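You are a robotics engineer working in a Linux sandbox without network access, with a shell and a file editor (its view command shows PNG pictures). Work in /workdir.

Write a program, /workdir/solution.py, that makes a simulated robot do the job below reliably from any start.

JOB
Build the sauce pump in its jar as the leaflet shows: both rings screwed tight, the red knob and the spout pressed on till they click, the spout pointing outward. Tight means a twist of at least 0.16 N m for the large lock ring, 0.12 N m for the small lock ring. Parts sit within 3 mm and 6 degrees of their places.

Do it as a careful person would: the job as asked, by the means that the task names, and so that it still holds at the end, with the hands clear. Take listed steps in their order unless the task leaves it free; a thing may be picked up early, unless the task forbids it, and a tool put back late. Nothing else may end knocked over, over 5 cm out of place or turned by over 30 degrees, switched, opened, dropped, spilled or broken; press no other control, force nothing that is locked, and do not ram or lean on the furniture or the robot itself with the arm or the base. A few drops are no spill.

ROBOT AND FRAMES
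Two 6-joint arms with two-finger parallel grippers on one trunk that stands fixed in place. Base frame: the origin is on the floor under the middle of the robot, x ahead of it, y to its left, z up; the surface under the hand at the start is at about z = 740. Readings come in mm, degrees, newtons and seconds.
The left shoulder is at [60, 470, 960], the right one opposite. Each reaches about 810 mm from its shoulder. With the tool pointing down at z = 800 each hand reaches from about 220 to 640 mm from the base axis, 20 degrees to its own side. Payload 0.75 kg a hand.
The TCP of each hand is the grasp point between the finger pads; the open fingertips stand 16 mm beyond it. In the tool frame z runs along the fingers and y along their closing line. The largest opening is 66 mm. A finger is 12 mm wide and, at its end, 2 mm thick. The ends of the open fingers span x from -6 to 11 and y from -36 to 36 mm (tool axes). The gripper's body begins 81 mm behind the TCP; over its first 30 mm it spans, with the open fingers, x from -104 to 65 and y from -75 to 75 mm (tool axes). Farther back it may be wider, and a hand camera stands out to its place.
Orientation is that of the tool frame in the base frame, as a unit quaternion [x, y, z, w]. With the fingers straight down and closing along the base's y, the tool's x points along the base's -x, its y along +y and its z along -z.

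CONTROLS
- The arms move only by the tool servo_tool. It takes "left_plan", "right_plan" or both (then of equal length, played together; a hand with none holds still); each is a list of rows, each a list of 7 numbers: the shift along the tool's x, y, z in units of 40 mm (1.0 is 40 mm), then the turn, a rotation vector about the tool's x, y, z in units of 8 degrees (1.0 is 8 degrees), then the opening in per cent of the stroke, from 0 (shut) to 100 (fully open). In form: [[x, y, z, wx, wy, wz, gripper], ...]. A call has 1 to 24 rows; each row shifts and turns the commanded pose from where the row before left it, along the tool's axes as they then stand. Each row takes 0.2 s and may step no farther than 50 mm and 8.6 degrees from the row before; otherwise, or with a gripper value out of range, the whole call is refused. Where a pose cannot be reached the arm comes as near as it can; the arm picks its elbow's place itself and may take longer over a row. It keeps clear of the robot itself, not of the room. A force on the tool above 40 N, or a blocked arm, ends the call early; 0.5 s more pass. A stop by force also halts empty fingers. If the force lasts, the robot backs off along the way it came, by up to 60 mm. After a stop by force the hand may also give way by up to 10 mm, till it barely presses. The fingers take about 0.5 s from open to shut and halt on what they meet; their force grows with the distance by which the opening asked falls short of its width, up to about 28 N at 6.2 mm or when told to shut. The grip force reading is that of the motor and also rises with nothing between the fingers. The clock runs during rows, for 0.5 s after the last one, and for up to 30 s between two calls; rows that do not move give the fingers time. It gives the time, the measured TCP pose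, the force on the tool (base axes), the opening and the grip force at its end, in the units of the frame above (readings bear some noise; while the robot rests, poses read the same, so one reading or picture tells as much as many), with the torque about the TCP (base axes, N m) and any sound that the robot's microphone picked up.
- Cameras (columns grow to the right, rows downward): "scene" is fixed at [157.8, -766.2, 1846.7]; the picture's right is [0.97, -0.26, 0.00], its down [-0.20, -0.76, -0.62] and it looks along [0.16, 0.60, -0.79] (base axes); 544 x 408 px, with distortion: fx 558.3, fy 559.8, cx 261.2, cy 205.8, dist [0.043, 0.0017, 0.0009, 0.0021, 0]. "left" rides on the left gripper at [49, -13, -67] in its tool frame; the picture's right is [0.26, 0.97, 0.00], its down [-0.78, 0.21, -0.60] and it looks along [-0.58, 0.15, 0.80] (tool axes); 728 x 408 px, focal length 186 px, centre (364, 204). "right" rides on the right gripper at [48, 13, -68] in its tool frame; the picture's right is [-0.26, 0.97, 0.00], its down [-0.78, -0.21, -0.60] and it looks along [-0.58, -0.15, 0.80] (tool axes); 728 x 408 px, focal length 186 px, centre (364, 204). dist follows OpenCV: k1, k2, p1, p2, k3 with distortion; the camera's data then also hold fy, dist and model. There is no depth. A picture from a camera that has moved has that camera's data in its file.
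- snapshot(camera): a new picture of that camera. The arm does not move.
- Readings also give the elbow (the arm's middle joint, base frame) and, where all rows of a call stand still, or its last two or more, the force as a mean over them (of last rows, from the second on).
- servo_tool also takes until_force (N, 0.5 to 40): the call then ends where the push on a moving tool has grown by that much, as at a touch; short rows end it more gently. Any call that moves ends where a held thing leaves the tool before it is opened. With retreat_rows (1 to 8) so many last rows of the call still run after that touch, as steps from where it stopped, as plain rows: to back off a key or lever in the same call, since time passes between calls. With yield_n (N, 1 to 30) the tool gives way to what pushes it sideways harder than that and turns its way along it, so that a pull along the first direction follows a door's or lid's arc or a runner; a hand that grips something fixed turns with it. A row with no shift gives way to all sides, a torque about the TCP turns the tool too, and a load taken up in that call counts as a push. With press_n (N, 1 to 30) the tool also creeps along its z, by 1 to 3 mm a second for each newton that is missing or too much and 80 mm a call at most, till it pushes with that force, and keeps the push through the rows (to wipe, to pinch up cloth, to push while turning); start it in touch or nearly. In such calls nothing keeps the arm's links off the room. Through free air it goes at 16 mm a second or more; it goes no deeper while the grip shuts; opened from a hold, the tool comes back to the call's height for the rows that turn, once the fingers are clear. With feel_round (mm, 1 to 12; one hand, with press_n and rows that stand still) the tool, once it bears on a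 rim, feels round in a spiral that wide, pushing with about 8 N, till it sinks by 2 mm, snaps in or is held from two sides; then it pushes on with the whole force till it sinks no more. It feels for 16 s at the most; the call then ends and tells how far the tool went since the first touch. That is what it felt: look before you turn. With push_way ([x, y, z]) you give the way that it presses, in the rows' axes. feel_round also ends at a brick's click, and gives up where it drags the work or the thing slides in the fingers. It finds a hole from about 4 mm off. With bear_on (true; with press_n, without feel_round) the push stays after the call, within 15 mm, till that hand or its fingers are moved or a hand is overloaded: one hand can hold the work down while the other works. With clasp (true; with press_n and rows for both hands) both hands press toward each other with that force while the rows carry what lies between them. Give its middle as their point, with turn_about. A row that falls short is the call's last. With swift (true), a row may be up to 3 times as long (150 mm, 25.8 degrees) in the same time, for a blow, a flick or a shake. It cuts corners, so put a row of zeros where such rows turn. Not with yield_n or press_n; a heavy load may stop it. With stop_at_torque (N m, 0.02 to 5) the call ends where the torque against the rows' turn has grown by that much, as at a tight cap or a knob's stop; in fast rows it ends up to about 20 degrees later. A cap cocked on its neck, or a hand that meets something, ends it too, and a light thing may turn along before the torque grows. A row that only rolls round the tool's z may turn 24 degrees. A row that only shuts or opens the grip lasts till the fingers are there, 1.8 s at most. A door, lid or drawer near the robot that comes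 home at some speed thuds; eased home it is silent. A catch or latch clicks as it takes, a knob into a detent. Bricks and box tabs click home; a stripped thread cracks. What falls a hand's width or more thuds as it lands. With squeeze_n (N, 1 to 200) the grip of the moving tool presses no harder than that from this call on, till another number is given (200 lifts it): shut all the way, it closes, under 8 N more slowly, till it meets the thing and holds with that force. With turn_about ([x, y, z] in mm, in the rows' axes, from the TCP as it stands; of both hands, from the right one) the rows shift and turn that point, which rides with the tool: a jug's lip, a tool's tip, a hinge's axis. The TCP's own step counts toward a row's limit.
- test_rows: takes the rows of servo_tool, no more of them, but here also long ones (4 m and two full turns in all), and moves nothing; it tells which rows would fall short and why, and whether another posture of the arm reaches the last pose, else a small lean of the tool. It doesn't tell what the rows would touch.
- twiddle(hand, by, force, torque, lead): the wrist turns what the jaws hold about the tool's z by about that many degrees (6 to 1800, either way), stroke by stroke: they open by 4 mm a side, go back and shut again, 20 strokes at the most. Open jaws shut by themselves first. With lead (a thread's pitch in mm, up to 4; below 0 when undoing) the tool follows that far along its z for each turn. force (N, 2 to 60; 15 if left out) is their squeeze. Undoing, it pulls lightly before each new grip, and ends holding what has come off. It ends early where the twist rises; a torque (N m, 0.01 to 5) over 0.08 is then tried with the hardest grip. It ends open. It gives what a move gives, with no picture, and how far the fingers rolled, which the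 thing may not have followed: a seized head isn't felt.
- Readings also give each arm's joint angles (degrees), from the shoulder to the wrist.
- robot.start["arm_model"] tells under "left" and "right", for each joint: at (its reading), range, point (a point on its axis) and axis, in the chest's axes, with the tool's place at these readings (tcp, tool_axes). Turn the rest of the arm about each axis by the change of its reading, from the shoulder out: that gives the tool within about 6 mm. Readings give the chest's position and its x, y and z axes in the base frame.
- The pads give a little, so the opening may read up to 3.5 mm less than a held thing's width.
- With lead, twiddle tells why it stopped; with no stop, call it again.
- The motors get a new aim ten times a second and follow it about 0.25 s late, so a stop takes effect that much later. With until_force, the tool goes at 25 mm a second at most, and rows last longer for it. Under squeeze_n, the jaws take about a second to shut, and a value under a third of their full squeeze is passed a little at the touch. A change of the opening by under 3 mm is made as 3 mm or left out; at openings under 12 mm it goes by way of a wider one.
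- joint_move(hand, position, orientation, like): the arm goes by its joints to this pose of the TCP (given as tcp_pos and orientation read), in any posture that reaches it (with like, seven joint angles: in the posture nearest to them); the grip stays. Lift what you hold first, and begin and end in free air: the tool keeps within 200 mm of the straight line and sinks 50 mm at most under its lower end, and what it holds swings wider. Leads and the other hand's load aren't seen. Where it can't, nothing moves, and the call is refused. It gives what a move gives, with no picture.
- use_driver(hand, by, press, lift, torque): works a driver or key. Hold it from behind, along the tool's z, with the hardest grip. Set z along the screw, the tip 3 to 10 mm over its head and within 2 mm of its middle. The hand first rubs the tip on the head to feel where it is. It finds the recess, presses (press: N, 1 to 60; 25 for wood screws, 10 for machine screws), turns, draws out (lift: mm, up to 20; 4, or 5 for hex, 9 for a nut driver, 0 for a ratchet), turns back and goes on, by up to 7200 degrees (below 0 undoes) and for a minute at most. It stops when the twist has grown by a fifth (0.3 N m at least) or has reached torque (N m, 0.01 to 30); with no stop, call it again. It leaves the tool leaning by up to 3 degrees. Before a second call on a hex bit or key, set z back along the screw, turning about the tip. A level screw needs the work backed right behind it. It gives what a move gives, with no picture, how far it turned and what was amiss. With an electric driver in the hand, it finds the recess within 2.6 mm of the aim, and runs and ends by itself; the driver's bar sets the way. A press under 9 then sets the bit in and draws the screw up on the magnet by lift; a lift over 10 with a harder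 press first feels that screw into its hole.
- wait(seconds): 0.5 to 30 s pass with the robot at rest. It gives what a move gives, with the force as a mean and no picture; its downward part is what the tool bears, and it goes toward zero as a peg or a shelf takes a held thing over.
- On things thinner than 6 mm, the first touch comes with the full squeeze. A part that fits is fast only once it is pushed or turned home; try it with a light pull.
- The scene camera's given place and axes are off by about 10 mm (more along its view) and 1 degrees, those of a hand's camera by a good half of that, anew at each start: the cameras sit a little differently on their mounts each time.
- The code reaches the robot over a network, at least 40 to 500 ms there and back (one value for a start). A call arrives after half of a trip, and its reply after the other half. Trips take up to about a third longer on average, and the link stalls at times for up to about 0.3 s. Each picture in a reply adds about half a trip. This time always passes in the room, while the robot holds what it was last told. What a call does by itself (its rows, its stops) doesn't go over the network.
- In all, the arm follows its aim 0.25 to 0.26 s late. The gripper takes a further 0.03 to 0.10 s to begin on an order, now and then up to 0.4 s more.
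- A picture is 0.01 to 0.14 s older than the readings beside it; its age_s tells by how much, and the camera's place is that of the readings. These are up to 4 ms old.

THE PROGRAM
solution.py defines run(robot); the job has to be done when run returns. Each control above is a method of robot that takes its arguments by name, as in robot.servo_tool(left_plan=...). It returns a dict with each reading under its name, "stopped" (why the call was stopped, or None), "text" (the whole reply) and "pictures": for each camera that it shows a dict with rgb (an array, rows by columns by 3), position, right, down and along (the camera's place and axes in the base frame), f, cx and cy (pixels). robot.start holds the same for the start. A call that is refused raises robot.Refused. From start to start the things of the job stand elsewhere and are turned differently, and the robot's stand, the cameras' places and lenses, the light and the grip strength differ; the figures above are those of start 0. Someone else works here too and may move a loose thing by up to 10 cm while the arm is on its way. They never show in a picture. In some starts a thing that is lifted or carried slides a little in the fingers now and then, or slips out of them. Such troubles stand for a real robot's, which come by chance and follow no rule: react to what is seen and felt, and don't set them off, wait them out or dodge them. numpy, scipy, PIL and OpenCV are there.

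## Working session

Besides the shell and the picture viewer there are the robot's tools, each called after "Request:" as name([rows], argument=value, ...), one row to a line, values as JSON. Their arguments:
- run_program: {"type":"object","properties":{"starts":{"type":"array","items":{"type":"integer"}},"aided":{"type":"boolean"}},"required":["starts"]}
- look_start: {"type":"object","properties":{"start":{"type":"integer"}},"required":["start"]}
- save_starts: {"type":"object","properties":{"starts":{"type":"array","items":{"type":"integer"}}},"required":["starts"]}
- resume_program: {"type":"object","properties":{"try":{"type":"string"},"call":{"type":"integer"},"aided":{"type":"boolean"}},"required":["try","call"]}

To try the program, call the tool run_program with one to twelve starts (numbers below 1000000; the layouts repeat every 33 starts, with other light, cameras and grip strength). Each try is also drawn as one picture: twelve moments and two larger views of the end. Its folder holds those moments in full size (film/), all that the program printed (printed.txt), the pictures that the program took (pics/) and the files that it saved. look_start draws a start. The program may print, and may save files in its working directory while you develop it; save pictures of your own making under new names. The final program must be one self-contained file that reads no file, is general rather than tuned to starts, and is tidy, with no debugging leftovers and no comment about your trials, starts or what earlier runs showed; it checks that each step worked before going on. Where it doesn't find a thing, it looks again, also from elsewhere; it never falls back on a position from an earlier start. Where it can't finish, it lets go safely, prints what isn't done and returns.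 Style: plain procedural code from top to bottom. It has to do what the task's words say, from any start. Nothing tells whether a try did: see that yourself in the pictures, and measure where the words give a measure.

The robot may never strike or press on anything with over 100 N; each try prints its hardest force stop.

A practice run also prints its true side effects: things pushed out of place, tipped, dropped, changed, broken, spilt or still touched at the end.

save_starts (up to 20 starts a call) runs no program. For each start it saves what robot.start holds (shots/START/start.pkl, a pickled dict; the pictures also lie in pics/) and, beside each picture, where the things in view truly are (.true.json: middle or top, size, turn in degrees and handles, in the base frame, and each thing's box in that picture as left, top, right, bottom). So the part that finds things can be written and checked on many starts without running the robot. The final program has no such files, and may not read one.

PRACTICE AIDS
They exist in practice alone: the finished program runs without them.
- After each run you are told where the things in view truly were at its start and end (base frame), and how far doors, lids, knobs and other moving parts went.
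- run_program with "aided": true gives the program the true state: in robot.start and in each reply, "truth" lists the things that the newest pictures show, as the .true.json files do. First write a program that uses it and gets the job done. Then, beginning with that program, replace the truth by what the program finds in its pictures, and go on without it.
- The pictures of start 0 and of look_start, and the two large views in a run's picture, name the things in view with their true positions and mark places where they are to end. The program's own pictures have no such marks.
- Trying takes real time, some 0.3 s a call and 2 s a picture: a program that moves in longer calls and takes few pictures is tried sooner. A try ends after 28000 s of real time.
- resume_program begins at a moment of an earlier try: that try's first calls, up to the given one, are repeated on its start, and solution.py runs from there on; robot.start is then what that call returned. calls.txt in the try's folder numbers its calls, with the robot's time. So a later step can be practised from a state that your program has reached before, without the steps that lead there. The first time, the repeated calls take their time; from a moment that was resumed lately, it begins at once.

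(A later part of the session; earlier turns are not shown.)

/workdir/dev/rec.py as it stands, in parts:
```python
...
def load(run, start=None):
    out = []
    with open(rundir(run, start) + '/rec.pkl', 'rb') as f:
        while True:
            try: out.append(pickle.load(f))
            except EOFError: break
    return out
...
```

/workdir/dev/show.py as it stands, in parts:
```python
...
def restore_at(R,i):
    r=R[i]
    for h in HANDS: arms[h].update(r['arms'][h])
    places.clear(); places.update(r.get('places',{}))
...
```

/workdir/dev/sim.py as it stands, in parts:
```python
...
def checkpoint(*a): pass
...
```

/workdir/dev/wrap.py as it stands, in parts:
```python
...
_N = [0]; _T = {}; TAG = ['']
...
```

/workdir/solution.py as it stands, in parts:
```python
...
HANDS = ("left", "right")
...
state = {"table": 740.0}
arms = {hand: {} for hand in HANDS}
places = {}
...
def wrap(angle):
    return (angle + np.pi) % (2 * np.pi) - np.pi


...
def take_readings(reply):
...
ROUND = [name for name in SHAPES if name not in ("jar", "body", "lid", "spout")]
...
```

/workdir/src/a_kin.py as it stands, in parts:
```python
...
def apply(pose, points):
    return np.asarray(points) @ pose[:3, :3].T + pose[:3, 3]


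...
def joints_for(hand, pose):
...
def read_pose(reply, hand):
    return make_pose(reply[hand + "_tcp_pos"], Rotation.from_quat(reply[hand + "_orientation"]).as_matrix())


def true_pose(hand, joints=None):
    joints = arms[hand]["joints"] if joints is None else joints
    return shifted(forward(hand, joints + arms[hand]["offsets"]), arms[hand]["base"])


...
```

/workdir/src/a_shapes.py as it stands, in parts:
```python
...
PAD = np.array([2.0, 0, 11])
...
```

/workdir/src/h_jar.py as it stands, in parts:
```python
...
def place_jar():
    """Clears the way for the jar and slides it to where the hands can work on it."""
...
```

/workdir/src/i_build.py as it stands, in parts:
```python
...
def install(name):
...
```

```bash
cd /workdir; for f in build.sh wrap.py aid.py offl.py sim.py show.py zoom.py rec.py e15.py prep2.py par.sh; do echo "## $f"; cat dev/$f; done
```

```text
## build.sh
#!/bin/sh
cd /workdir; cat src/[a-y]_*.py dev/wrap.py dev/aid.py dev/ins.py "$1" > solution.py; python3 -m py_compile solution.py
## wrap.py
import pickle as _pk, time as _time, traceback as _tb
np.set_printoptions(precision=2, suppress=True, linewidth=200)
def log(*a):
    with open('log.txt', 'a') as f: print('%6.1f #%d' % (state.get('reply', {}).get('clock', 0), _N[0]), *a, file=f)
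_N = [0]; _T = {}; TAG = ['']
def _keep(r, name, kw):
    d = dict(r); d['tag'] = TAG[0]; d['call'] = (name, kw); d['n'] = _N[0]
    d['arms'] = {h: {k: v for k, v in arms[h].items() } for h in HANDS}; d['places'] = dict(places); d['built'] = list(built)
    with open('rec.pkl', 'ab') as f: _pk.dump(d, f)
    seen = set()
    for t in r.get('truth') or []:
        n = t['name'] + (' 2' if t['name'] in seen else ''); seen.add(t['name']); _T[n] = t
class _Proxy:
    def __init__(s, robot):
        s._r = robot; s.start = robot.start; s.Refused = robot.Refused; _keep(robot.start, 'start', {})
    def __getattr__(s, name):
        def call(**kw):
            r = getattr(s._r, name)(**kw); _N[0] += 1; _keep(r, name, kw)
            extra = [l for l in r['text'].split('\n') if l and not l.startswith(('left_', 'right_', 'clock', 'chest', 'left joints', 'right joints'))]
            if name != 'snapshot' and (extra or r['stopped']): log('   >>', name, r['stopped'], extra)
            return r
        return call
def run(robot):
    t = _time.time()
    try: main(_Proxy(robot))
    except Exception:
        log(_tb.format_exc()); print(_tb.format_exc()[-600:])
    log('real time', round(_time.time() - t))
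## aid.py
import os as _os
NAMES = {'pump jar': 'jar', 'pump body': 'body', 'large valve ball': 'large ball', 'small valve ball': 'small ball', 'pump spring': 'spring',
         'piston rod': 'rod', 'pump lid': 'lid', 'guide bush': 'bush', 'portion collar': 'first collar', 'portion collar 2': 'second collar',
         'large lock ring': 'large ring', 'small lock ring': 'small ring', 'plunger knob': 'knob', 'pump spout': 'spout'}
def truth_places(T):
    clutter = [np.zeros((0, 3))]
    for n, t in T.items():
        c = np.array(t['centre'], float); yaw = np.radians(t['yaw'])
        if n in NAMES:
            m = NAMES[n]
            places[m] = upright(c[0], c[1], 740, 0 if m in ROUND else yaw)
            if m == 'spout':
                R = turn(2, yaw) @ turn(0, np.radians(t['tilt'])); places[m] = make_pose(c - R @ [31, 0, 33], R)
        elif max(t['size']) < 200:
            g = np.stack(np.meshgrid(*[np.linspace(-s / 2, s / 2, int(s / 8) + 2) for s in t['size']]), -1).reshape(-1, 3)
            clutter.append(apply(upright(*c, yaw), g))
    state['clutter'] = np.vstack(clutter)
def checkpoint(tag=''):
    d = ({k: v for k, v in state.items() if k != 'robot'}, arms, places, built)
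    _pk.dump(d, open('ck_%d.pkl' % _N[0], 'wb')); log('CHECKPOINT', tag)
def restore(robot, path):
    s, a, p, b = _pk.load(open(path, 'rb')); state.update(s); state['robot'] = robot
    for h in HANDS: arms[h].update(a[h])
    places.update(p); built.extend(b); _N[0] = int(path.split('_')[-1][:-4])
def say_truth(*names):
    for n, m in NAMES.items():
        if m in names and n in _T: log('      truth', m, _T[n]['centre'], 'yaw', _T[n]['yaw'], 'tilt', _T[n]['tilt'])
def ps(pose): return '%s yaw %.1f tilt %.1f' % (pose[:3, 3], np.degrees(yaw_of(pose)), tilt_of(pose))
def cached_start(robot, s):
    R = []
    with open('/workdir/runs/012_start%d/rec.pkl' % s, 'rb') as f:
        while True:
            try: R.append(_pk.load(f))
            except EOFError: break
    class Rob: start = R[0]
    start_arms(Rob); state['robot'] = robot
    cal = _pk.load(open('/workdir/tmp/cal12_%d.pkl' % s, 'rb'))
    for h in HANDS: arms[h].update(R[-1]['arms'][h]); arms[h].update(cal[h]); arms[h].setdefault('load', None)
    take_readings([r for r in R if 'clock' in r][-1]); _N[0] = R[-1]['n']
    import json
    for c in ('scene', 'left', 'right'):
        seen = set()
        for t in json.load(open('/workdir/shots/%d/pics/000_%s.true.json' % (s, c)))['things']:
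            n = t['name'] + (' 2' if t['name'] in seen else ''); seen.add(t['name']); _T.setdefault(n, t)
    truth_places(_T)
## offl.py
import sys, time; sys.path.insert(0,'/workdir/dev')
from rec import *
import glob
for _f in sorted(glob.glob('/workdir/src/[a-y]_*.py')): exec(compile(open(_f).read(),_f,'exec'),globals())
np.set_printoptions(precision=2, suppress=True, linewidth=200)
def old_views(R, usecam=False):
    out=[]; last=None
    for h in HANDS:
        arms[h].update(shoulder=np.array([60.,470 if h=='left' else -470,960]),offsets=np.zeros(6),base=np.zeros(3))
        arms[h]['given mount']=arms[h]['mount']=inverse(read_pose(R[0],h))@camera_pose(R[0]['pictures'][h])
        ms=[inverse(read_pose(R[i-1],h))@camera_pose(r['pictures'][h]) for i,r in enumerate(R) if i and h in r['pictures'] and 'clock' in R[i-1]]
        arms[h]['given mount']=arms[h]['mount']=make_pose(np.median([m[:3,3] for m in ms],0),Rotation.from_matrix([m[:3,:3] for m in ms]).mean().as_matrix())
    for r in R:
        if 'clock' in r: last=r
        for h,p in r['pictures'].items():
            if h=='scene': continue
            T=camera_pose(p)@inverse(arms[h]['given mount'])
            if not usecam: T[:3,3]=last[h+'_tcp_pos']
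            out.append(place_view(dict(hand=h,rgb=p['rgb'],f=p['f'],centre=np.array([p['cx']-.5,p['cy']-.5]),joints=joints_for(h,T),tag=r['tag'],things={},truth=r.get('truth'),width=last[h+'_grip_width'])))
    return out
def check_marks(V,truth):
    E=[]
    for t in truth:
        if t['name'] not in ('portion collar','plunger knob','guide bush'): continue
        c=np.array(t['centre']); c[2]=np.mean(t['foot_top_z']); A=np.zeros((3,3));b=np.zeros(3);n=0
        for v in V:
            im=v['rgb'].astype(float); r,g,bl=im[...,0],im[...,1],im[...,2]
            m={'portion collar':(r>g*1.02)&(g>bl*1.9)&(g>r*.6)&(r>60),'plunger knob':(r>1.7*g)&(r>50),'guide bush':(bl>g*1.15)&(bl>1.5*r)&(bl>30)}[t['name']]
            u=project(v,c); k,lab,st,ce=cv2.connectedComponentsWithStats(m.astype(np.uint8))
            if k<2 or not(30<u[0]<700 and 20<u[1]<150): continue
            i=1+np.argmin(np.linalg.norm(ce[1:]-u,axis=1))
            if np.linalg.norm(ce[i]-u)>5 or st[i,4]<40: continue
            d=v['pose'][:3,:3]@pixel_rays(v,st[i,:2]+st[i,2:4]/2-.5); P=np.eye(3)-np.outer(d,d); A+=P;b+=P@v['pose'][:3,3];n+=1
        if n>3: E.append(np.linalg.solve(A,b)-c)
    return np.array(E)
REF={26:{'left':[.87,.02,.01,1.33,3.34,-1.44,-.93,-2.27,2.32,-.18,.11,-.33],'right':[1.54,.08,-.05,-.42,-3.52,2.48,-6.59,-.15,-.88,.57,-.65,.63]},
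     0:{'left':[.03,-.15,-.11,-1.16,-.83,-1.74,-4.57,7.63,1.66,.55,-.26,-.4],'right':[.86,-.05,-.01,-3.36,.47,.47,-.06,-2.62,-3.93,.21,-.11,0]}}
def use_ref(s,V):
    for h in HANDS:
        v=np.array(REF[s][h],float); v[:6]=np.radians(v[:6]); v[9:]=np.radians(v[9:])
        arms[h]['offsets']=v[:6]; arms[h]['mount']=arms[h]['given mount']@small_pose(v[6:])
    for v in V: place_view(v)
def crop(v,c,r,n=400,gamma=0.7):
    u=project(v,np.array(c,float)); d=np.linalg.norm(np.array(c)-v['pose'][:3,3]); R=r*v['f']/((np.array(c)-v['pose'][:3,3])@v['pose'][:3,2]); k=n/2/R
    M=np.array([[k,0,n/2-k*u[0]],[0,k,n/2-k*u[1]]])
    im=cv2.warpAffine(v['rgb'],M,(n,n),flags=cv2.INTER_CUBIC)
    return (255*(im/255.)**gamma).astype(np.uint8),M
def reset_cal():
    for h in HANDS: arms[h].update(offsets=np.zeros(6),base=np.zeros(3),mount=arms[h]['given mount'])
def show_cal():
    for h in HANDS:
        m=inverse(arms[h]['given mount'])@arms[h]['mount']
        print(' ',h[0],np.degrees(arms[h]['offsets']),m[:3,3],np.degrees(Rotation.from_matrix(m[:3,:3]).as_rotvec()))
class _Rob: pass
def new_views(R, cal=None):
    rob=_Rob(); rob.start=R[0]; start_arms(rob); out=[]
    if cal:
        for h in HANDS: arms[h].update(cal[h])
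    for r in R:
        if 'clock' in r: take_readings(r)
        for h,p in r['pictures'].items():
            if h!='scene': out.append({**view_of(h,p),'tag':r['tag'],'truth':r.get('truth'),'n':r['n']})
    return out
import pickle
NAMES = {'pump jar': 'jar', 'pump body': 'body', 'large valve ball': 'large ball', 'small valve ball': 'small ball', 'pump spring': 'spring',
         'piston rod': 'rod', 'pump lid': 'lid', 'guide bush': 'bush', 'portion collar': 'first collar', 'portion collar 2': 'second collar',
         'large lock ring': 'large ring', 'small lock ring': 'small ring', 'plunger knob': 'knob', 'pump spout': 'spout'}
def log(*a): pass
def ps(pose): return '%s yaw %.1f tilt %.1f' % (pose[:3, 3], np.degrees(yaw_of(pose)), tilt_of(pose))
def sv(s):
    V,T,A=pickle.load(open(f'/workdir/tmp/sv_{s}.pkl','rb')); places.clear(); built.clear()
    for h in HANDS: arms[h].update(A[h])
    state['view']=V[0]
    return V,{NAMES.get(k,k):t for k,t in T.items()}
def det(s):
    V,T=sv(s); p,_,state['clutter'],state['mat'],state['mat tone']=pickle.load(open(f'/workdir/tmp/det_{s}.pkl','rb')); places.update(p); return V,T
## sim.py
"""kinematic dry run of the whole plan on cached layouts"""
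exec(open("/workdir/dev/offl.py").read())
import traceback
cv2.setNumThreads(1)
TAG=['']; LOG=[]; VERB='-v' in sys.argv
def log(*a):
    if a and str(a[0]).split()[0] in ('PICK','PARK','SLIDE','STATION','RELAY','SCREW','PRESS'):
        LOG.append(a)
        if VERB: print(*a)
def say_truth(*a): pass
def checkpoint(*a): pass
PLAY=PLAY*0; SAG=SAG*0; STIFFNESS=STIFFNESS*1e6
def send(commands,**o):
    for h,p in commands.items():
        arms[h]['command']=p[-1]; arms[h]['joints']=joints_for(h,p[-1]); arms[h]['lag']=np.zeros(6)
        if arms[h]['load']: places[arms[h]['load']]=true_pose(h)@arms[h]['grip']
        else: arms[h]['width']=arms[h]['opening'] or 3
    return 'torque' if 'stop_at_torque' in o else None
def look(h): return {'things':{}}
def sighted(h,n): return 0
def holds(h): arms[h]['width']=arms[h]['span']
def refit_load(*a): pass
def refit(*a): return 1
def refit_pump(*a): return 1
def search(n): pass
def draw(s):
    im=np.full((330,620,3),255,np.uint8); f=lambda p:np.column_stack([310-p[:,1]/2,330-(p[:,0]-160)/2]).astype(int)
    def dots(p,c):
        q=f(p); q=q[(q>=0).all(1)&(q<[620,330]).all(1)]; im[q[:,1],q[:,0]]=c
    dots(state['clutter'],(150,150,150)); g=make_scan([],(160,820),(-620,620),2)['grid'].reshape(-1,3); dots(g[abs(mat_margin(g))<1.2],(0,160,0))
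    for n,P in places.items():
        dots(apply(P,skin(n)),(255,0,0) if n=='jar' else (0,0,255) if 'block' in n else (0,0,0))
        if n not in built: cv2.putText(im,''.join(w[:2] for w in n.split()),tuple(f(P[None,:3,3])[0]+[6,-6]),0,.35,(160,0,160),1)
    cv2.imwrite(f'/workdir/tmp/sim_{s}.png',im[...,::-1]); pickle.dump((dict(places),list(built)),open(f'/workdir/tmp/sim_{s}.pkl','wb'))
for s in [int(a) for a in sys.argv[1:] if a.isdigit()]:
    det(s); LOG.clear(); state['reply']={h+k:np.zeros(3) for h in HANDS for k in('_moment','_finger_force')}; state['reply']['heard']='snap'; t=time.time(); err=''
    for h in HANDS: arms[h]['lag']=np.zeros(6)
    try:
        place_jar()
        for n in STEPS: install(n)
    except Exception as e:
        err='FAIL '+repr(e)+' at '+TAG[0]
        draw(s)
        if VERB or not isinstance(e,RuntimeError): traceback.print_exc()
    print(s,'%.0fs'%(time.time()-t),places['jar'][:2,3].round(),'parks',[a[1] for a in LOG if a[0]=='PARK'],'relays',[a[1] for a in LOG if a[0]=='RELAY'],'arcs',[a[3] for a in LOG if a[0]=='SCREW'],
          'hard',[(a[1],a[3][5:]) for a in LOG if a[0]=='PICK' and float(a[3][5:])>17],err,flush=True)
## show.py
"""show.py run start n1 n2 ... [-r raw] [-z zoom radius px] : pictures with the model as it stood after them"""
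from offl import *
def restore_at(R,i):
    r=R[i]
    for h in HANDS: arms[h].update(r['arms'][h])
    places.clear(); places.update(r.get('places',{}))
def view_at(R,n,after=False):
    i=[k for k,r in enumerate(R) if r['n']==n][0]
    restore_at(R,i); state['reply']=[r for r in R[:i+1] if 'clock' in r][-1]
    for h in HANDS:
        arms[h].setdefault('base',np.zeros(3)); arms[h]['width']=state['reply'][h+'_grip_width']
    h=[c for c in R[i]['pictures'] if c!='scene'][0]
    if after and i+1<len(R) and 'places' in R[i+1]: places.update(R[i+1]['places'])
    return view_of(h,R[i]['pictures'][h])
def overlay(v,raw=False,k=2,box=(170,0,570,330),names=None):
    x0,y0,x1,y1=box; im=cv2.resize(v['rgb'][y0:y1,x0:x1],None,fx=k,fy=k,interpolation=cv2.INTER_CUBIC); im=(255*(im/255.)**.7).astype(np.uint8)
    if not raw:
        for nm in names or places:
            P=places[nm]
            if np.linalg.norm(P[:3,3]-v['pose'][:3,3])>330: continue
            e=visible_edges(SHAPES[nm],P,v,[nm])
            for p in (project(v,apply(P,e[:,:3]))-[x0,y0]+.5)*k-.5: cv2.circle(im,(int(p[0]*16),int(p[1]*16)),14,(255,0,255),-1,cv2.LINE_AA,4)
    return im
if __name__=='__main__':
    a=sys.argv[1:]; R=load(int(a[0]),int(a[1])); ns=[int(x) for x in a[2:] if x.isdigit()]
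    box=(0,0,728,408) if '-f' in a else (240,100,520,330) if '-z' in a else (170,40,590,408); k=1 if '-f' in a else 2.5 if '-z' in a else 1.7
    ims=[overlay(view_at(R,n,True),'-r' in a,k,box) for n in ns]
    montage(ims,min(len(ims),2),'/workdir/tmp/o.png',labels=ns)
## zoom.py
"""zoom.py run start name radius n1 n2 ... [-r] : crops round a part"""
from show import *
a=sys.argv[1:]; R=load(int(a[0]),int(a[1])); name=a[2].split('@')[0]; rad=float(a[3]); ns=[int(x) for x in a[4:] if x.isdigit()]; ims=[]
for n in ns:
    v=view_at(R,n,True); P=places[name]; c=apply(P,eval(a[2].split('@')[1]) if '@' in a[2] else SHAPES[name]['middle'])
    im,M=crop(v,c,rad,450,.6)
    if '-r' not in a:
        for nm,Q in places.items():
            if np.linalg.norm(Q[:3,3]-c)<200:
                for p in project(v,apply(Q,visible_edges(SHAPES[nm],Q,v,[nm])[:,:3]))@M[:,:2].T+M[:,2]:
                    if abs(p).max()<999: cv2.circle(im,(int(p[0]*16),int(p[1]*16)),16,(255,0,255),-1,cv2.LINE_AA,4)
    ims.append(im)
montage(ims,min(3,len(ims)),'/workdir/tmp/o.png',labels=ns)
## rec.py
import pickle, glob, numpy as np, cv2
def rundir(run, start=None):
    return sorted(glob.glob(f'/workdir/runs/{run:03d}_start{"*" if start is None else start}'))[0]
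def load(run, start=None):
    out = []
    with open(rundir(run, start) + '/rec.pkl', 'rb') as f:
        while True:
            try: out.append(pickle.load(f))
            except EOFError: break
    return out
def pics(recs):
    return [(r['tag'], c, p, r) for r in recs for c, p in r['pictures'].items()]
def montage(ims, cols, path, scale=1, labels=None):
    ims = [cv2.resize(i, None, fx=scale, fy=scale, interpolation=cv2.INTER_CUBIC) if scale != 1 else i.copy() for i in ims]
    h = max(i.shape[0] for i in ims); w = max(i.shape[1] for i in ims)
    W = np.zeros((h * -(-len(ims) // cols), w * cols, 3), np.uint8)
    for k, i in enumerate(ims):
        i = np.ascontiguousarray(i)
        if labels: cv2.putText(i, str(labels[k]), (3, 14), 0, 0.5, (255, 255, 0), 1)
        W[k // cols * h:k // cols * h + i.shape[0], k % cols * w:k % cols * w + i.shape[1]] = i
    cv2.imwrite(path, W[..., ::-1])
## e15.py
def main(robot):
    start_arms(robot)
    TAG[0] = 'first'; survey(FIRST_SURVEY)
    TAG[0] = 'second'; survey(SECOND_SURVEY)
## prep2.py
"""caches detection + clutter in tmp/det_<s>.pkl"""
from offl import *
cv2.setNumThreads(1)
def err(n,P,T):
    c=apply(P,(31,0,33) if n=='spout' else (0,0,0))[:2]
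    d=min(np.linalg.norm(c-T[m]['centre'][:2]) for m in T if m==n or 'collar' in n and 'collar' in m)
    if n in('lid','body','spout') and abs(wrap(yaw_of(P)-np.radians(T[n]['yaw'])))>.25: d+=100
    return d
for s in map(int,sys.argv[1:]):
    V,T=sv(s); t0=time.time(); DBG.clear(); find_parts(V); find_clutter(V)
    pickle.dump((dict(places),[(n,a,b,P,err(n,P,T)) for n,a,b,P in DBG],state['clutter'],state['mat'],state['mat tone']),open(f'/workdir/tmp/det_{s}.pkl','wb'))
    print(s,'%.0fs'%(time.time()-t0),len(state['clutter']),[n for n,P in places.items() if err(n,P,T)>18],flush=True)
## par.sh
#!/bin/sh
# par.sh script starts... : runs on two cores
export OMP_NUM_THREADS=1 OPENBLAS_NUM_THREADS=1
s=$1; shift; cd /workdir; echo "$@" | tr ' ' '\n' | xargs -P2 -n1 python3 $s 2>&1 | sort -n -s -k1,1
```

```bash
cd /workdir; 
cat > dev/build.sh <<'E'
#!/bin/sh
cd /workdir; cat src/[a-y]_*.py dev/wrap.py dev/aid.py "$1" > solution.py; python3 -m py_compile solution.py
E
python3 - <<'E'
import re
p='dev/aid.py'; s=open(p).read()
s=s[:s.index('def cached_start')]
s+='''def start_number(): return int(_os.getcwd().split('start')[-1])
def cached_survey(robot):
    s = start_number()
    V, T, A = _pk.load(open('/workdir/tmp/sv_%d.pkl' % s, 'rb'))
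    p, _, state['clutter'], state['mat'], state['mat tone'] = _pk.load(open('/workdir/tmp/det_%d.pkl' % s, 'rb'))
    for h in HANDS: arms[h].update(A[h])
    places.update(p); state.update(robot=robot, view=V[0]); _T.update(T); _N[0] = 46
    state['table'] = np.median([places[n][2, 3] for n in ROUND])
    take_readings(robot.start if 'clock' in robot.start else robot.wait(seconds=0.5))
'''
open(p,'w').write(s)
E
cat dev/prep.py; ls runs | tr '\n' ' '; cat runs/027_start99/calls.txt | tail -3
cat > dev/e16.py <<'E'
def main(robot):
    cached_survey(robot)
    place_jar(); checkpoint('jar')
    for name in STEPS: install(name)
E
dev/build.sh dev/e16.py; python3 dev/sim.py 99 -v
```

```text
"""calibrates the survey runs, caches views + truth in tmp/sv_<start>.pkl"""
from offl import *
import pickle, json
cv2.setNumThreads(1)
for s in map(int, sys.argv[1:]):
    d=glob.glob(f'/workdir/runs/0[23]?_start{s}')[0]; R=load(int(d.split('/')[-1][:3]),s); places.clear()
    V=new_views(R); t=time.time(); n=calibrate(V[:20]); t=time.time()-t
    T={}
    for r in R[::-1]:
        for th in r.get('truth') or []:
            k=th['name']
            if k=='portion collar' and k in T and np.linalg.norm(np.subtract(T[k]['centre'],th['centre']))>5: k+=' 2'
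            T.setdefault(k,th)
    for v in V: place_view(v); v.pop('truth'); v.pop('clear',None); v.pop('tones',None)
    pickle.dump((V,T,{h:dict(arms[h]) for h in HANDS}),open(f'/workdir/tmp/sv_{s}.pkl','wb'))
    print(s,n,round(t),len(T),flush=True)
003_start4 004_start26 005_start26 006_start26 007_start0 007_start26 008_start0 008_start26 009_start0 010_start0 011_start5 012_start0 012_start11 012_start26 012_start3 013_start0 014_start0 015_start0 016_start0 017_start0 018_start0 019_start0 020_start0 021_start0 022_start0 023_start0 024_start0 025_start3 026_start26 027_start100 027_start101 027_start99 028_start102 028_start103 028_start104 028_start105 028_start106 028_start107 028_start108 028_start109 028_start110 028_start111 029_start112 029_start113 029_start114 029_start115 029_start116 029_start117 029_start118 029_start119 029_start120 029_start121 030_start122 030_start123 030_start124 030_start125 030_start126 030_start127 030_start128 030_start129 030_start130 030_start131 44 64.5 s servo_tool
45 64.9 s snapshot
46 65.5 s snapshot
PICK body left cost 5.4 [584.15 244.19 870.36] yaw 152.9 tilt 168.0
PICK large ball right cost 10.3 [491.38 -53.5  761.17] yaw -120.0 tilt 156.0
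PICK small ball right cost 11.0 [347.53 -67.25 757.8 ] yaw 105.0 tilt 165.0
PICK spring left cost 5.9 [563.39 457.95 786.38] yaw 180.0 tilt 180.0
PICK rod left cost 4.5 [486.07 345.46 840.64] yaw 150.0 tilt 180.0
PICK lid left cost 9.1 [323.4  211.46 769.38] yaw -93.0 tilt 168.0
PICK bush left cost 8.2 [330.41 354.15 770.26] yaw 165.0 tilt 180.0
PICK large ring right cost 7.6 [ 578.81 -186.42  767.2 ] yaw -150.0 tilt 156.0
SCREW large ring left 320
PICK small ring right cost 7.1 [ 379.8  -146.53  760.65] yaw -90.0 tilt 168.0
SCREW small ring left 240
PICK first collar right cost 8.6 [ 256.68 -239.07  759.9 ] yaw 135.0 tilt 156.0
PICK second collar right cost 9.6 [ 314.26 -122.76  759.89] yaw 165.0 tilt 156.0
PICK spout right cost 16.4 [498.93  -3.07 761.79] yaw -81.9 tilt 149.8
PRESS SPOUT left 4.859414464631966 [292.69  60.5  916.25] yaw -179.4 tilt 180.0
PICK knob right cost 8.2 [ 591.19 -115.53  761.46] yaw -180.0 tilt 156.0
99 13s [327.  61.] parks [] relays [] arcs [320, 240] hard [] 
```

Request:
resume_program(try="027_start99", call=46, aided=true)

```text
start 99: the program ran to its end; ended at 164 s after 54 calls; force stops 1, the hardest at 40 N; side effects: none; picture: runs/031_start99/film.png
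truly, at the start (base frame, mm): pump jar middle [326.0, 63.0, 796.0], turned -179.0 degrees; pump body middle [553.0, 246.0, 806.0], turned -177.0 degrees; large valve ball middle [491.0, -47.0, 749.0], turned -145.0 degrees; small valve ball middle [345.0, -59.0, 747.0], turned 137.0 degrees; pump spring middle [559.0, 462.0, 762.0], turned -37.0 degrees; piston rod middle [482.0, 350.0, 798.0], turned 99.0 degrees; pump lid middle [322.0, 214.0, 751.0], turned -93.0 degrees; guide bush middle [326.0, 357.0, 751.0], turned -18.0 degrees; portion collar middle [317.0, -120.0, 745.0], turned -129.0 degrees; portion collar middle [259.0, -238.0, 745.0], turned 151.0 degrees; large lock ring middle [582.0, -180.0, 754.0], turned -37.0 degrees; small lock ring middle [380.0, -142.0, 747.0], turned -59.0 degrees; plunger knob middle [594.0, -111.0, 751.0], turned 93.0 degrees; pump spout middle [529.0, -1.0, 751.0], turned 6.0 degrees; drying block middle [505.0, -170.0, 750.0], turned -90.0 degrees; wooden grip middle [430.0, 460.0, 780.0], turned 90.0 degrees
truly, at the end (base frame, mm): pump jar middle [326.0, 63.0, 796.0], turned -179.0 degrees; pump body middle [327.0, 63.0, 822.0], turned -180.0 degrees; large valve ball middle [504.0, -46.0, 749.0], turned -124.0 degrees; small valve ball middle [345.0, -59.0, 747.0], turned 137.0 degrees; pump spring middle [559.0, 462.0, 762.0], turned -37.0 degrees; piston rod middle [482.0, 350.0, 798.0], turned 99.0 degrees; pump lid middle [322.0, 214.0, 751.0], turned -93.0 degrees; guide bush middle [326.0, 357.0, 751.0], turned -18.0 degrees; portion collar middle [268.0, -95.0, 745.0], turned -131.0 degrees; portion collar middle [259.0, -238.0, 745.0], turned 151.0 degrees; large lock ring middle [582.0, -180.0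, 754.0], turned -37.0 degrees; small lock ring middle [380.0, -142.0, 747.0], turned -59.0 degrees; plunger knob middle [594.0, -111.0, 751.0], turned 93.0 degrees; pump spout middle [529.0, -1.0, 751.0], turned 6.0 degrees; drying block middle [505.0, -170.0, 750.0], turned -90.0 degrees; wooden grip middle [430.0, 460.0, 780.0], turned 90.0 degrees
          ~~~~~~~^^^^^^
  File "solution.py", line 1649, in install
    hand, yaw = take(name)
                ~~~~^^^^^^
  File "solution.py", line 1639, in take
    if way and pick(name, way):
               ~~~~^^^^^^^^^^^
  File "solution.py", line 1208, in pick
    grip(hand, name, way["grasp"], way["width"])
    ~~~~^^^^^^^^^^^^^^^^^^^^^^^^^^^^^^^^^^^^^^^^
  File "solution.py", line 1200, in grip
    holds(hand)
    ~~~~~^^^^^^
  File "solution.py", line 1192, in holds
    raise RuntimeError("the %s is not in the fingers" % arm["load"])
RuntimeError: the large ball is not in the fingers
```

```bash
cd /workdir; cut -c1-220 runs/031_start99/log.txt | head -80
```

```text
  65.5 #46 CHECKPOINT jar
  65.5 #46 PICK body left cost 5.4 [584.15 244.19 870.36] yaw 152.9 tilt 168.0
  73.5 #48    >> servo_tool None ['left hand out of reach, approached as far as the arm can: row 7 (row 7: joint 6 at its end (1 is at the shoulder); short by 4.0 mm and 3.0 degrees)']
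  75.8 #49    refit body [554.23 242.77 740.58] yaw -177.6 tilt 0.0 moved [ 0.24 -0.25 -0.6 ] share 0.53 n 73
  75.8 #49    sighted body share 0.53 colour 0.51
  75.8 #49       truth body [553.0, 246.0, 806.0] yaw -177.0 tilt 0
  83.2 #52    refit body [554.41 242.08 740.26] yaw -177.0 tilt 0.0 moved [-0.15  0.7  -0.32] share 0.57 n 125
  83.2 #52    sighted body share 0.57 colour 0.64
  83.2 #52       truth body [553.0, 246.0, 806.0] yaw -177.0 tilt 0
  88.0 #55       settled 0 [ 0.55 -0.24  1.03]
  89.8 #56    width 35.7 33.0
  91.4 #58    in hand body [ 0.33 -0.38 -0.32] [0.3 0.4 0. ] share 0.53 n 153
  98.0 #60    in hand body [ 0.17  0.04 -0.13] [0.05 0.1  0.18] share 0.53 n 153
  98.0 #60    pump [326.5   60.78 757.47] yaw 0.3 tilt 0.0 moved [-0.49 -0.06  0.22] share 0.62 n 94
 101.0 #62    in hand body [-0.09 -0.08  0.06] [ 0.19 -0.23 -0.02] share 0.52 n 153
 109.4 #68       settled 3 [ 0.2 -0.2  0.7]
 109.4 #68       truth body [328.0, 64.0, 924.0] yaw -179.0 tilt 1
 109.4 #68       truth rod [482.0, 350.0, 798.0] yaw 99.0 tilt 0
 109.4 #68    over gate 96 [326.7   60.58 859.17] yaw -179.8 tilt 0.1
 111.2 #69    past gate 89.52974807686462 [ 0.6 -1.  -2. ]
 111.2 #70       truth body [328.0, 63.0, 912.0] yaw -180.0 tilt 1
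 114.8 #71    down 2.7069370568680142 [-1.3 -0.6 -0.2]
 114.8 #72       truth body [326.0, 63.0, 825.0] yaw -180.0 tilt 1
 120.9 #77    pump [326.31  60.84 757.35] yaw 0.3 tilt 0.0 moved [-0.19  0.06 -0.12] share 0.54 n 116
 120.9 #77    refit body [326.74  60.37 756.17] yaw -179.8 tilt 0.2 moved [-0.24  0.41 -1.3 ] share 0.59 n 163
 120.9 #77    SEAT body -1.2 tilt 0.2
 120.9 #77       truth jar [326.0, 63.0, 796.0] yaw -179.0 tilt 0
 120.9 #77       truth body [327.0, 63.0, 822.0] yaw -180.0 tilt 0
 120.9 #77 CHECKPOINT body
 120.9 #77 PICK large ball right cost 10.3 [491.38 -53.5  761.17] yaw -120.0 tilt 156.0
 125.3 #79    >> servo_tool None ["right hand out of reach, approached as far as the arm can: row 17 (row 17: the arm would meet the robot's body; short by 13.0 mm and 1.0 degrees)"]
 129.7 #80    refit large ball [492.71 -51.21 741.3 ] yaw 0.0 tilt 0.0 moved [0. 0. 0.] share 0.00 n 0
 129.7 #80    sighted large ball share 0.00 colour 0.49
 129.7 #80       truth large ball [491.0, -47.0, 749.0] yaw -145.0 tilt 0
 129.7 #80 SEARCH large ball [492.71 -51.21 750.8 ]
 145.5 #88    found 0.5697770517882875 [492.85 -51.75 741.31] yaw 0.0 tilt 0.0
 145.5 #88       truth large ball [491.0, -47.0, 749.0] yaw -145.0 tilt 0
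 145.5 #88 PICK large ball right cost 10.3 [491.53 -54.04 761.17] yaw -120.0 tilt 156.0
 149.0 #90    refit large ball [493.19 -51.45 741.6 ] yaw 0.0 tilt 0.0 moved [0.34 0.3  0.29] share 0.58 n 23
 149.0 #90    sighted large ball share 0.58 colour 0.85
 149.0 #90       truth large ball [491.0, -47.0, 749.0] yaw -145.0 tilt 0
 151.2 #92    refit large ball [492.47 -51.72 741.41] yaw 0.0 tilt 0.0 moved [-0.72 -0.27 -0.18] share 0.44 n 24
 151.2 #92    sighted large ball share 0.44 colour 0.85
 151.2 #92       truth large ball [491.0, -47.0, 749.0] yaw -145.0 tilt 0
 162.6 #99       settled 3 [-19.2    9.46  -2.77]
 162.6 #100    >> servo_tool stopped in row 1 (right hand): the force on the tool passed its limit at 40 N (the readings are from after the stop); the commanded pose is now the measured one ['stops so far: 1, the hardest
 163.8 #100    width 0.0 0.0
 163.8 #100 Traceback (most recent call last):
  File "solution.py", line 1704, in run
    try: main(_Proxy(robot))
         ~~~~^^^^^^^^^^^^^^^
  File "solution.py", line 1748, in main
    for name in STEPS: install(name)
                       ~~~~~~~^^^^^^
  File "solution.py", line 1649, in install
    hand, yaw = take(name)
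                ~~~~^^^^^^
  File "solution.py", line 1639, in take
    if way and pick(name, way):
               ~~~~^^^^^^^^^^^
  File "solution.py", line 1208, in pick
    grip(hand, name, way["grasp"], way["width"])
    ~~~~^^^^^^^^^^^^^^^^^^^^^^^^^^^^^^^^^^^^^^^^
  File "solution.py", line 1200, in grip
    holds(hand)
    ~~~~~^^^^^^
  File "solution.py", line 1192, in holds
    raise RuntimeError("the %s is not in the fingers" % arm["load"])
RuntimeError: the large ball is not in the fingers

 163.8 #100 real time 92
```

```bash
cd /workdir; cat > dev/tr.py <<'E'
"""tr.py run start n0 n1 : trace of calls"""
from show import *
a=sys.argv[1:]; R=load(int(a[0]),int(a[1]))
for i,r in enumerate(R):
    if int(a[2])<=r['n']<=int(a[3]) and 'clock' in r:
        restore_at(R,i); k=r['call'][1]
        for h in HANDS:
            if h+'_plan' in k or '-b' in a:
                q=joints_for(h,read_pose(r,h)); P=true_pose(h,q)
                print(r['n'],r['clock'],h[0],'rows',len(k.get(h+'_plan',[])),'pad',apply(P,PAD).round(1),'q',np.degrees(q).round(1),'F',r[h+'_wrist_force'],'w',r[h+'_grip_width'],'lag',np.degrees(arms[h]['lag']).round(1))
E
python3 dev/tr.py 31 99 47 52; python3 dev/tr.py 31 99 78 79 -b;  python3 dev/tr.py 31 99 89 100; python3 dev/show.py 31 99 90 92
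```

```text
47 73.5 r rows 20 pad [ 467.6 -353.8  914.7] q [ 15.5  19.1  90.1   3.   74.  -64.4] F [-5.1, -0.7, -0.7] w 66.1 lag [ 0.  -0.4  0.   0.   0.   0. ]
48 75.8 l rows 24 pad [517.4 151.  907.8] q [-31.5  26.2  84.8 -12.2  45.6 175.1] F [-4.1, 3.2, 0.9] w 66.1 lag [ 0.  -0.4  0.   0.   0.   0. ]
50 82.1 l rows 24 pad [584.9 240.8 892.7] q [-23.3  39.3  61.3   0.1  68.4   7.1] F [-5.5, 2.5, -0.5] w 66.1 lag [ 0.  -0.4  0.   0.   0.   0. ]
51 83.2 l rows 1 pad [585.2 240.9 892.5] q [-23.2  39.4  61.1  -0.1  68.6   7. ] F [-5.5, 1.7, -0.5] w 66.1 lag [ 0.  -0.4  0.   0.   0.   0. ]
78 125.3 l rows 11 pad [299.5 399.8 992.6] q [-16.2 -19.7 121.1   1.1  78.9 -14.2] F [3.0, -1.1, 0.4] w 46.7 lag [ 0.  -0.8  0.5 -0.2 -0.3 -0.4]
78 125.3 r rows 0 pad [ 469.4 -354.2  914.2] q [ 15.4  19.4  89.7   3.   74.1 -64.3] F [0.2, 0.2, -0.7] w 66.1 lag [ 0.  -1.2  0.8  0.2  0.8  0.8]
79 129.7 l rows 0 pad [298.8 400.6 992.2] q [-16.  -19.8 121.3   1.1  78.9 -14.2] F [2.9, -1.0, 1.7] w 46.7 lag [-0.1 -0.6  0.7 -0.1 -0.3 -0.6]
79 129.7 r rows 19 pad [ 253.3 -108.2  755.6] q [  51.4   30.5  110.6   35.    39.5 -113.6] F [8.3, -5.4, 36.7] w 66.1 lag [ 0.  -1.2  0.8  0.2  0.8  0.8]
89 149.0 r rows 5 pad [474.9 -47.4 776.3] q [ 42.3  46.2  74.3  14.5  38.1 -26.1] F [0.5, 1.1, 1.3] w 66.1 lag [-2.  -2.  -2.   0.8 -0.2 -0.9]
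91 151.2 r rows 3 pad [471.5 -46.2 766.9] q [ 42.6  47.3  74.2  14.8  37.8 -26.7] F [-4.2, -4.6, 1.4] w 66.1 lag [-2.  -2.  -2.   1.3  0.4 -1.3]
93 153.3 r rows 3 pad [471.2 -45.  756.8] q [ 42.6  48.5  73.9  15.6  36.8 -27.5] F [-1.8, -1.5, 0.9] w 31.2 lag [-2.  -2.  -2.   1.6  0.6 -1.5]
94 154.8 r rows 3 pad [469.8 -43.4 748.6] q [ 42.7  49.5  73.9  16.4  35.9 -27.5] F [-9.3, -8.3, 13.2] w 30.4 lag [-2.  -2.  -2.   1.6  0.6 -1.4]
95 156.5 r rows 3 pad [472.2 -42.7 748. ] q [ 42.7  49.6  73.9  16.1  35.  -27.2] F [-15.2, -14.1, 23.9] w 30.0 lag [-2.  -1.9 -2.   1.4  0.1 -1.7]
96 158.1 r rows 3 pad [473.3 -42.3 747.8] q [ 42.5  49.7  73.8  16.8  34.8 -27.9] F [-15.2, -13.1, 24.7] w 30.0 lag [-2.  -1.5 -2.   1.6 -0.1 -2. ]
97 159.6 r rows 3 pad [473.3 -42.3 747.7] q [ 42.7  49.6  74.   16.   34.5 -27.5] F [-17.8, -15.5, 25.7] w 30.0 lag [-2.  -1.1 -2.   1.3 -0.2 -2. ]
98 161.1 r rows 3 pad [473.3 -42.2 747.6] q [ 42.6  49.6  74.1  16.6  34.4 -28. ] F [-15.5, -14.9, 29.1] w 30.0 lag [-2.  -0.7 -2.   1.5 -0.1 -2. ]
99 162.6 r rows 3 pad [473.3 -42.3 747.6] q [ 42.6  49.8  73.7  16.2  34.9 -27.9] F [-18.1, -15.6, 29.2] w 30.0 lag [-2.  -0.3 -2.   1.2  0.1 -2. ]
100 163.8 r rows 1 pad [482.1 -47.3 748.3] q [ 41.6  50.   73.3  16.8  34.8 -29.4] F [0.4, 0.3, -0.1] w 0.0 lag [-2.  -0.  -2.   1.3 -0.  -2. ]
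```

View /workdir/runs/031_start99/film.png

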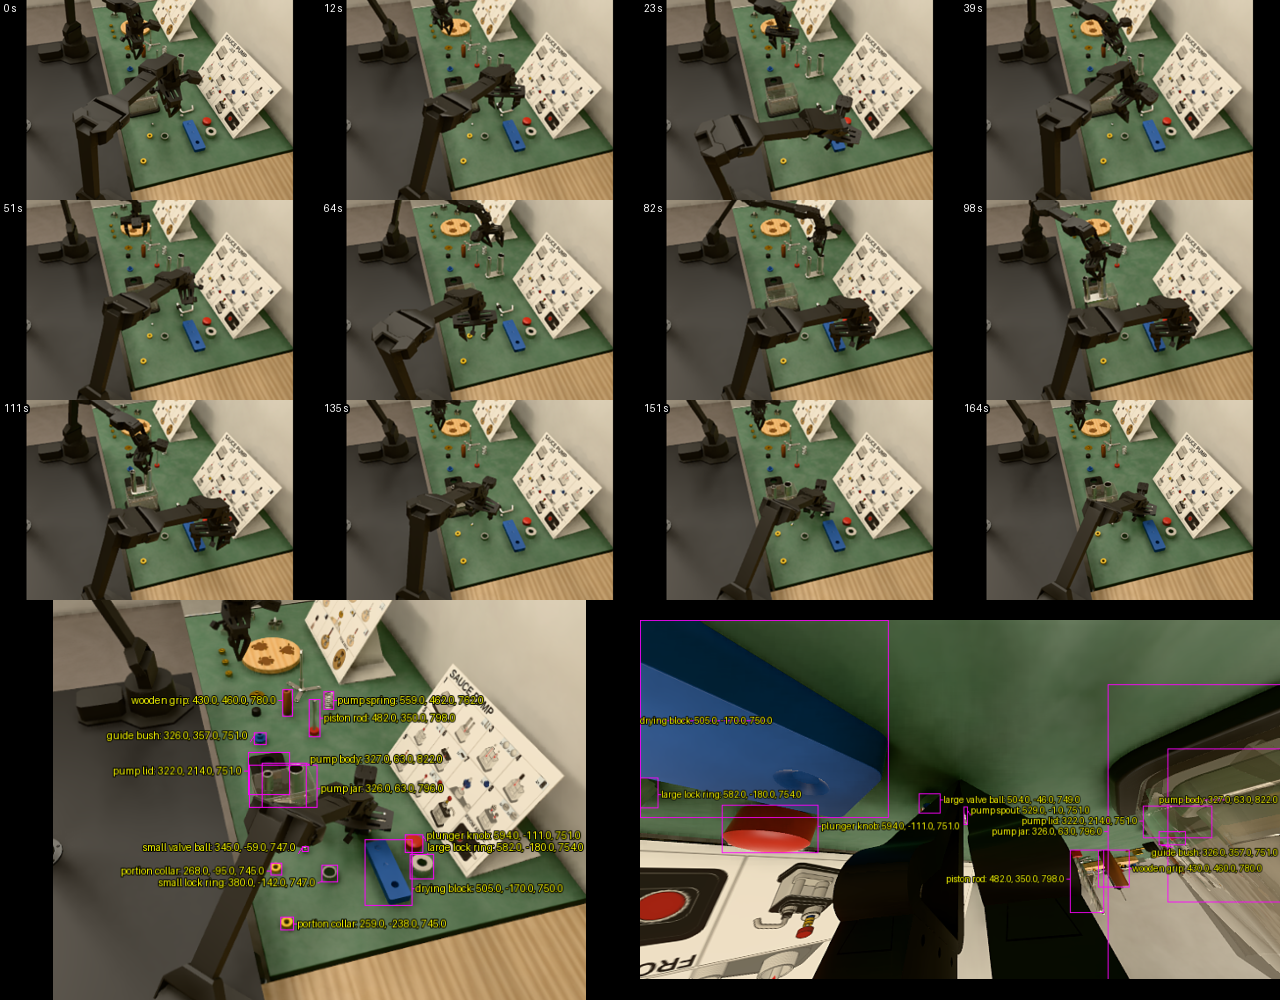

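```bash
cd /workdir; cat > dev/t35.py <<'E'
from offl import *
out={}
for s in range(99,132):
    d=glob.glob(f'/workdir/runs/0[23]?_start{s}'); d=[x for x in d if 27<=int(x.split('/')[-1][:3])<=30][0]; R=load(int(d.split('/')[-1][:3]),s)
    out[s]={h:{k:R[-1]['arms'][h][k] for k in ('command','lag','way','opening')} for h in HANDS}
pickle.dump(out,open('/workdir/tmp/cmd.pkl','wb'))
E
python3 dev/t35.py; sed -i "s|    for h in HANDS: arms\[h\].update(A\[h\])|    for h in HANDS: arms[h].update(A[h]); arms[h].update(_pk.load(open('/workdir/tmp/cmd.pkl', 'rb'))[s][h])|" dev/aid.py; dev/build.sh dev/e16.py
```

```text
(no output)
```

Request:
resume_program(try="027_start99", call=46, aided=true)

```text
start 99: the program ran to its end; ended at 179 s after 69 calls; force stops 1, the hardest at 42 N; side effects: sp body is still touched; picture: runs/032_start99/film.png
truly, at the start (base frame, mm): pump jar middle [326.0, 63.0, 796.0], turned -179.0 degrees; pump body middle [553.0, 246.0, 806.0], turned -177.0 degrees; large valve ball middle [491.0, -47.0, 749.0], turned -145.0 degrees; small valve ball middle [345.0, -59.0, 747.0], turned 137.0 degrees; pump spring middle [559.0, 462.0, 762.0], turned -37.0 degrees; piston rod middle [482.0, 350.0, 798.0], turned 99.0 degrees; pump lid middle [322.0, 214.0, 751.0], turned -93.0 degrees; guide bush middle [326.0, 357.0, 751.0], turned -18.0 degrees; portion collar middle [317.0, -120.0, 745.0], turned -129.0 degrees; portion collar middle [259.0, -238.0, 745.0], turned 151.0 degrees; large lock ring middle [582.0, -180.0, 754.0], turned -37.0 degrees; small lock ring middle [380.0, -142.0, 747.0], turned -59.0 degrees; plunger knob middle [594.0, -111.0, 751.0], turned 93.0 degrees; pump spout middle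 [529.0, -1.0, 751.0], turned 6.0 degrees; drying block middle [505.0, -170.0, 750.0], turned -90.0 degrees; wooden grip middle [430.0, 460.0, 780.0], turned 90.0 degrees
truly, at the end (base frame, mm): pump jar middle [313.0, 31.0, 796.0], turned 131.0 degrees; pump body middle [331.0, 31.0, 866.0], turned 92.0 degrees; large valve ball middle [306.0, 27.0, 822.0], turned 64.0 degrees; small valve ball middle [345.0, -59.0, 747.0], turned 137.0 degrees; pump spring middle [559.0, 462.0, 762.0], turned -37.0 degrees; piston rod middle [482.0, 350.0, 798.0], turned 99.0 degrees; pump lid middle [322.0, 214.0, 751.0], turned -93.0 degrees; guide bush middle [326.0, 357.0, 751.0], turned -18.0 degrees; portion collar middle [317.0, -120.0, 745.0], turned -129.0 degrees; portion collar middle [259.0, -238.0, 745.0], turned 151.0 degrees; large lock ring middle [582.0, -180.0, 754.0], turned -37.0 degrees; small lock ring middle [380.0, -142.0, 747.0], turned -59.0 degrees; plunger knob middle [594.0, -111.0, 751.0], turned 93.0 degrees; pump spout middle [529.0, -1.0, 751.0], turned 6.0 degrees; drying block middle [505.0, -170.0, 750.0], turned -90.0 degrees; wooden grip middle [430.0, 460.0, 780.0], turned 90.0 degrees
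 if not reach_for(hand, name, way["grasp"], way["width"] + 12):
           ~~~~~~~~~^^^^^^^^^^^^^^^^^^^^^^^^^^^^^^^^^^^^^^^^^^^^^
  File "solution.py", line 1168, in reach_for
    go(hand, shifted(places[name] @ grasp, rise * UP))
    ~~^^^^^^^^^^^^^^^^^^^^^^^^^^^^^^^^^^^^^^^^^^^^^^^^
  File "solution.py", line 785, in go
    raise RuntimeError("the %s hand was stopped: %s" % (hand, stopped))
RuntimeError: the right hand was stopped: stopped in row 19 (right hand): the force on the tool passed its limit at 42 N (the readings are from after the stop); the commanded pose is now the measured one
```

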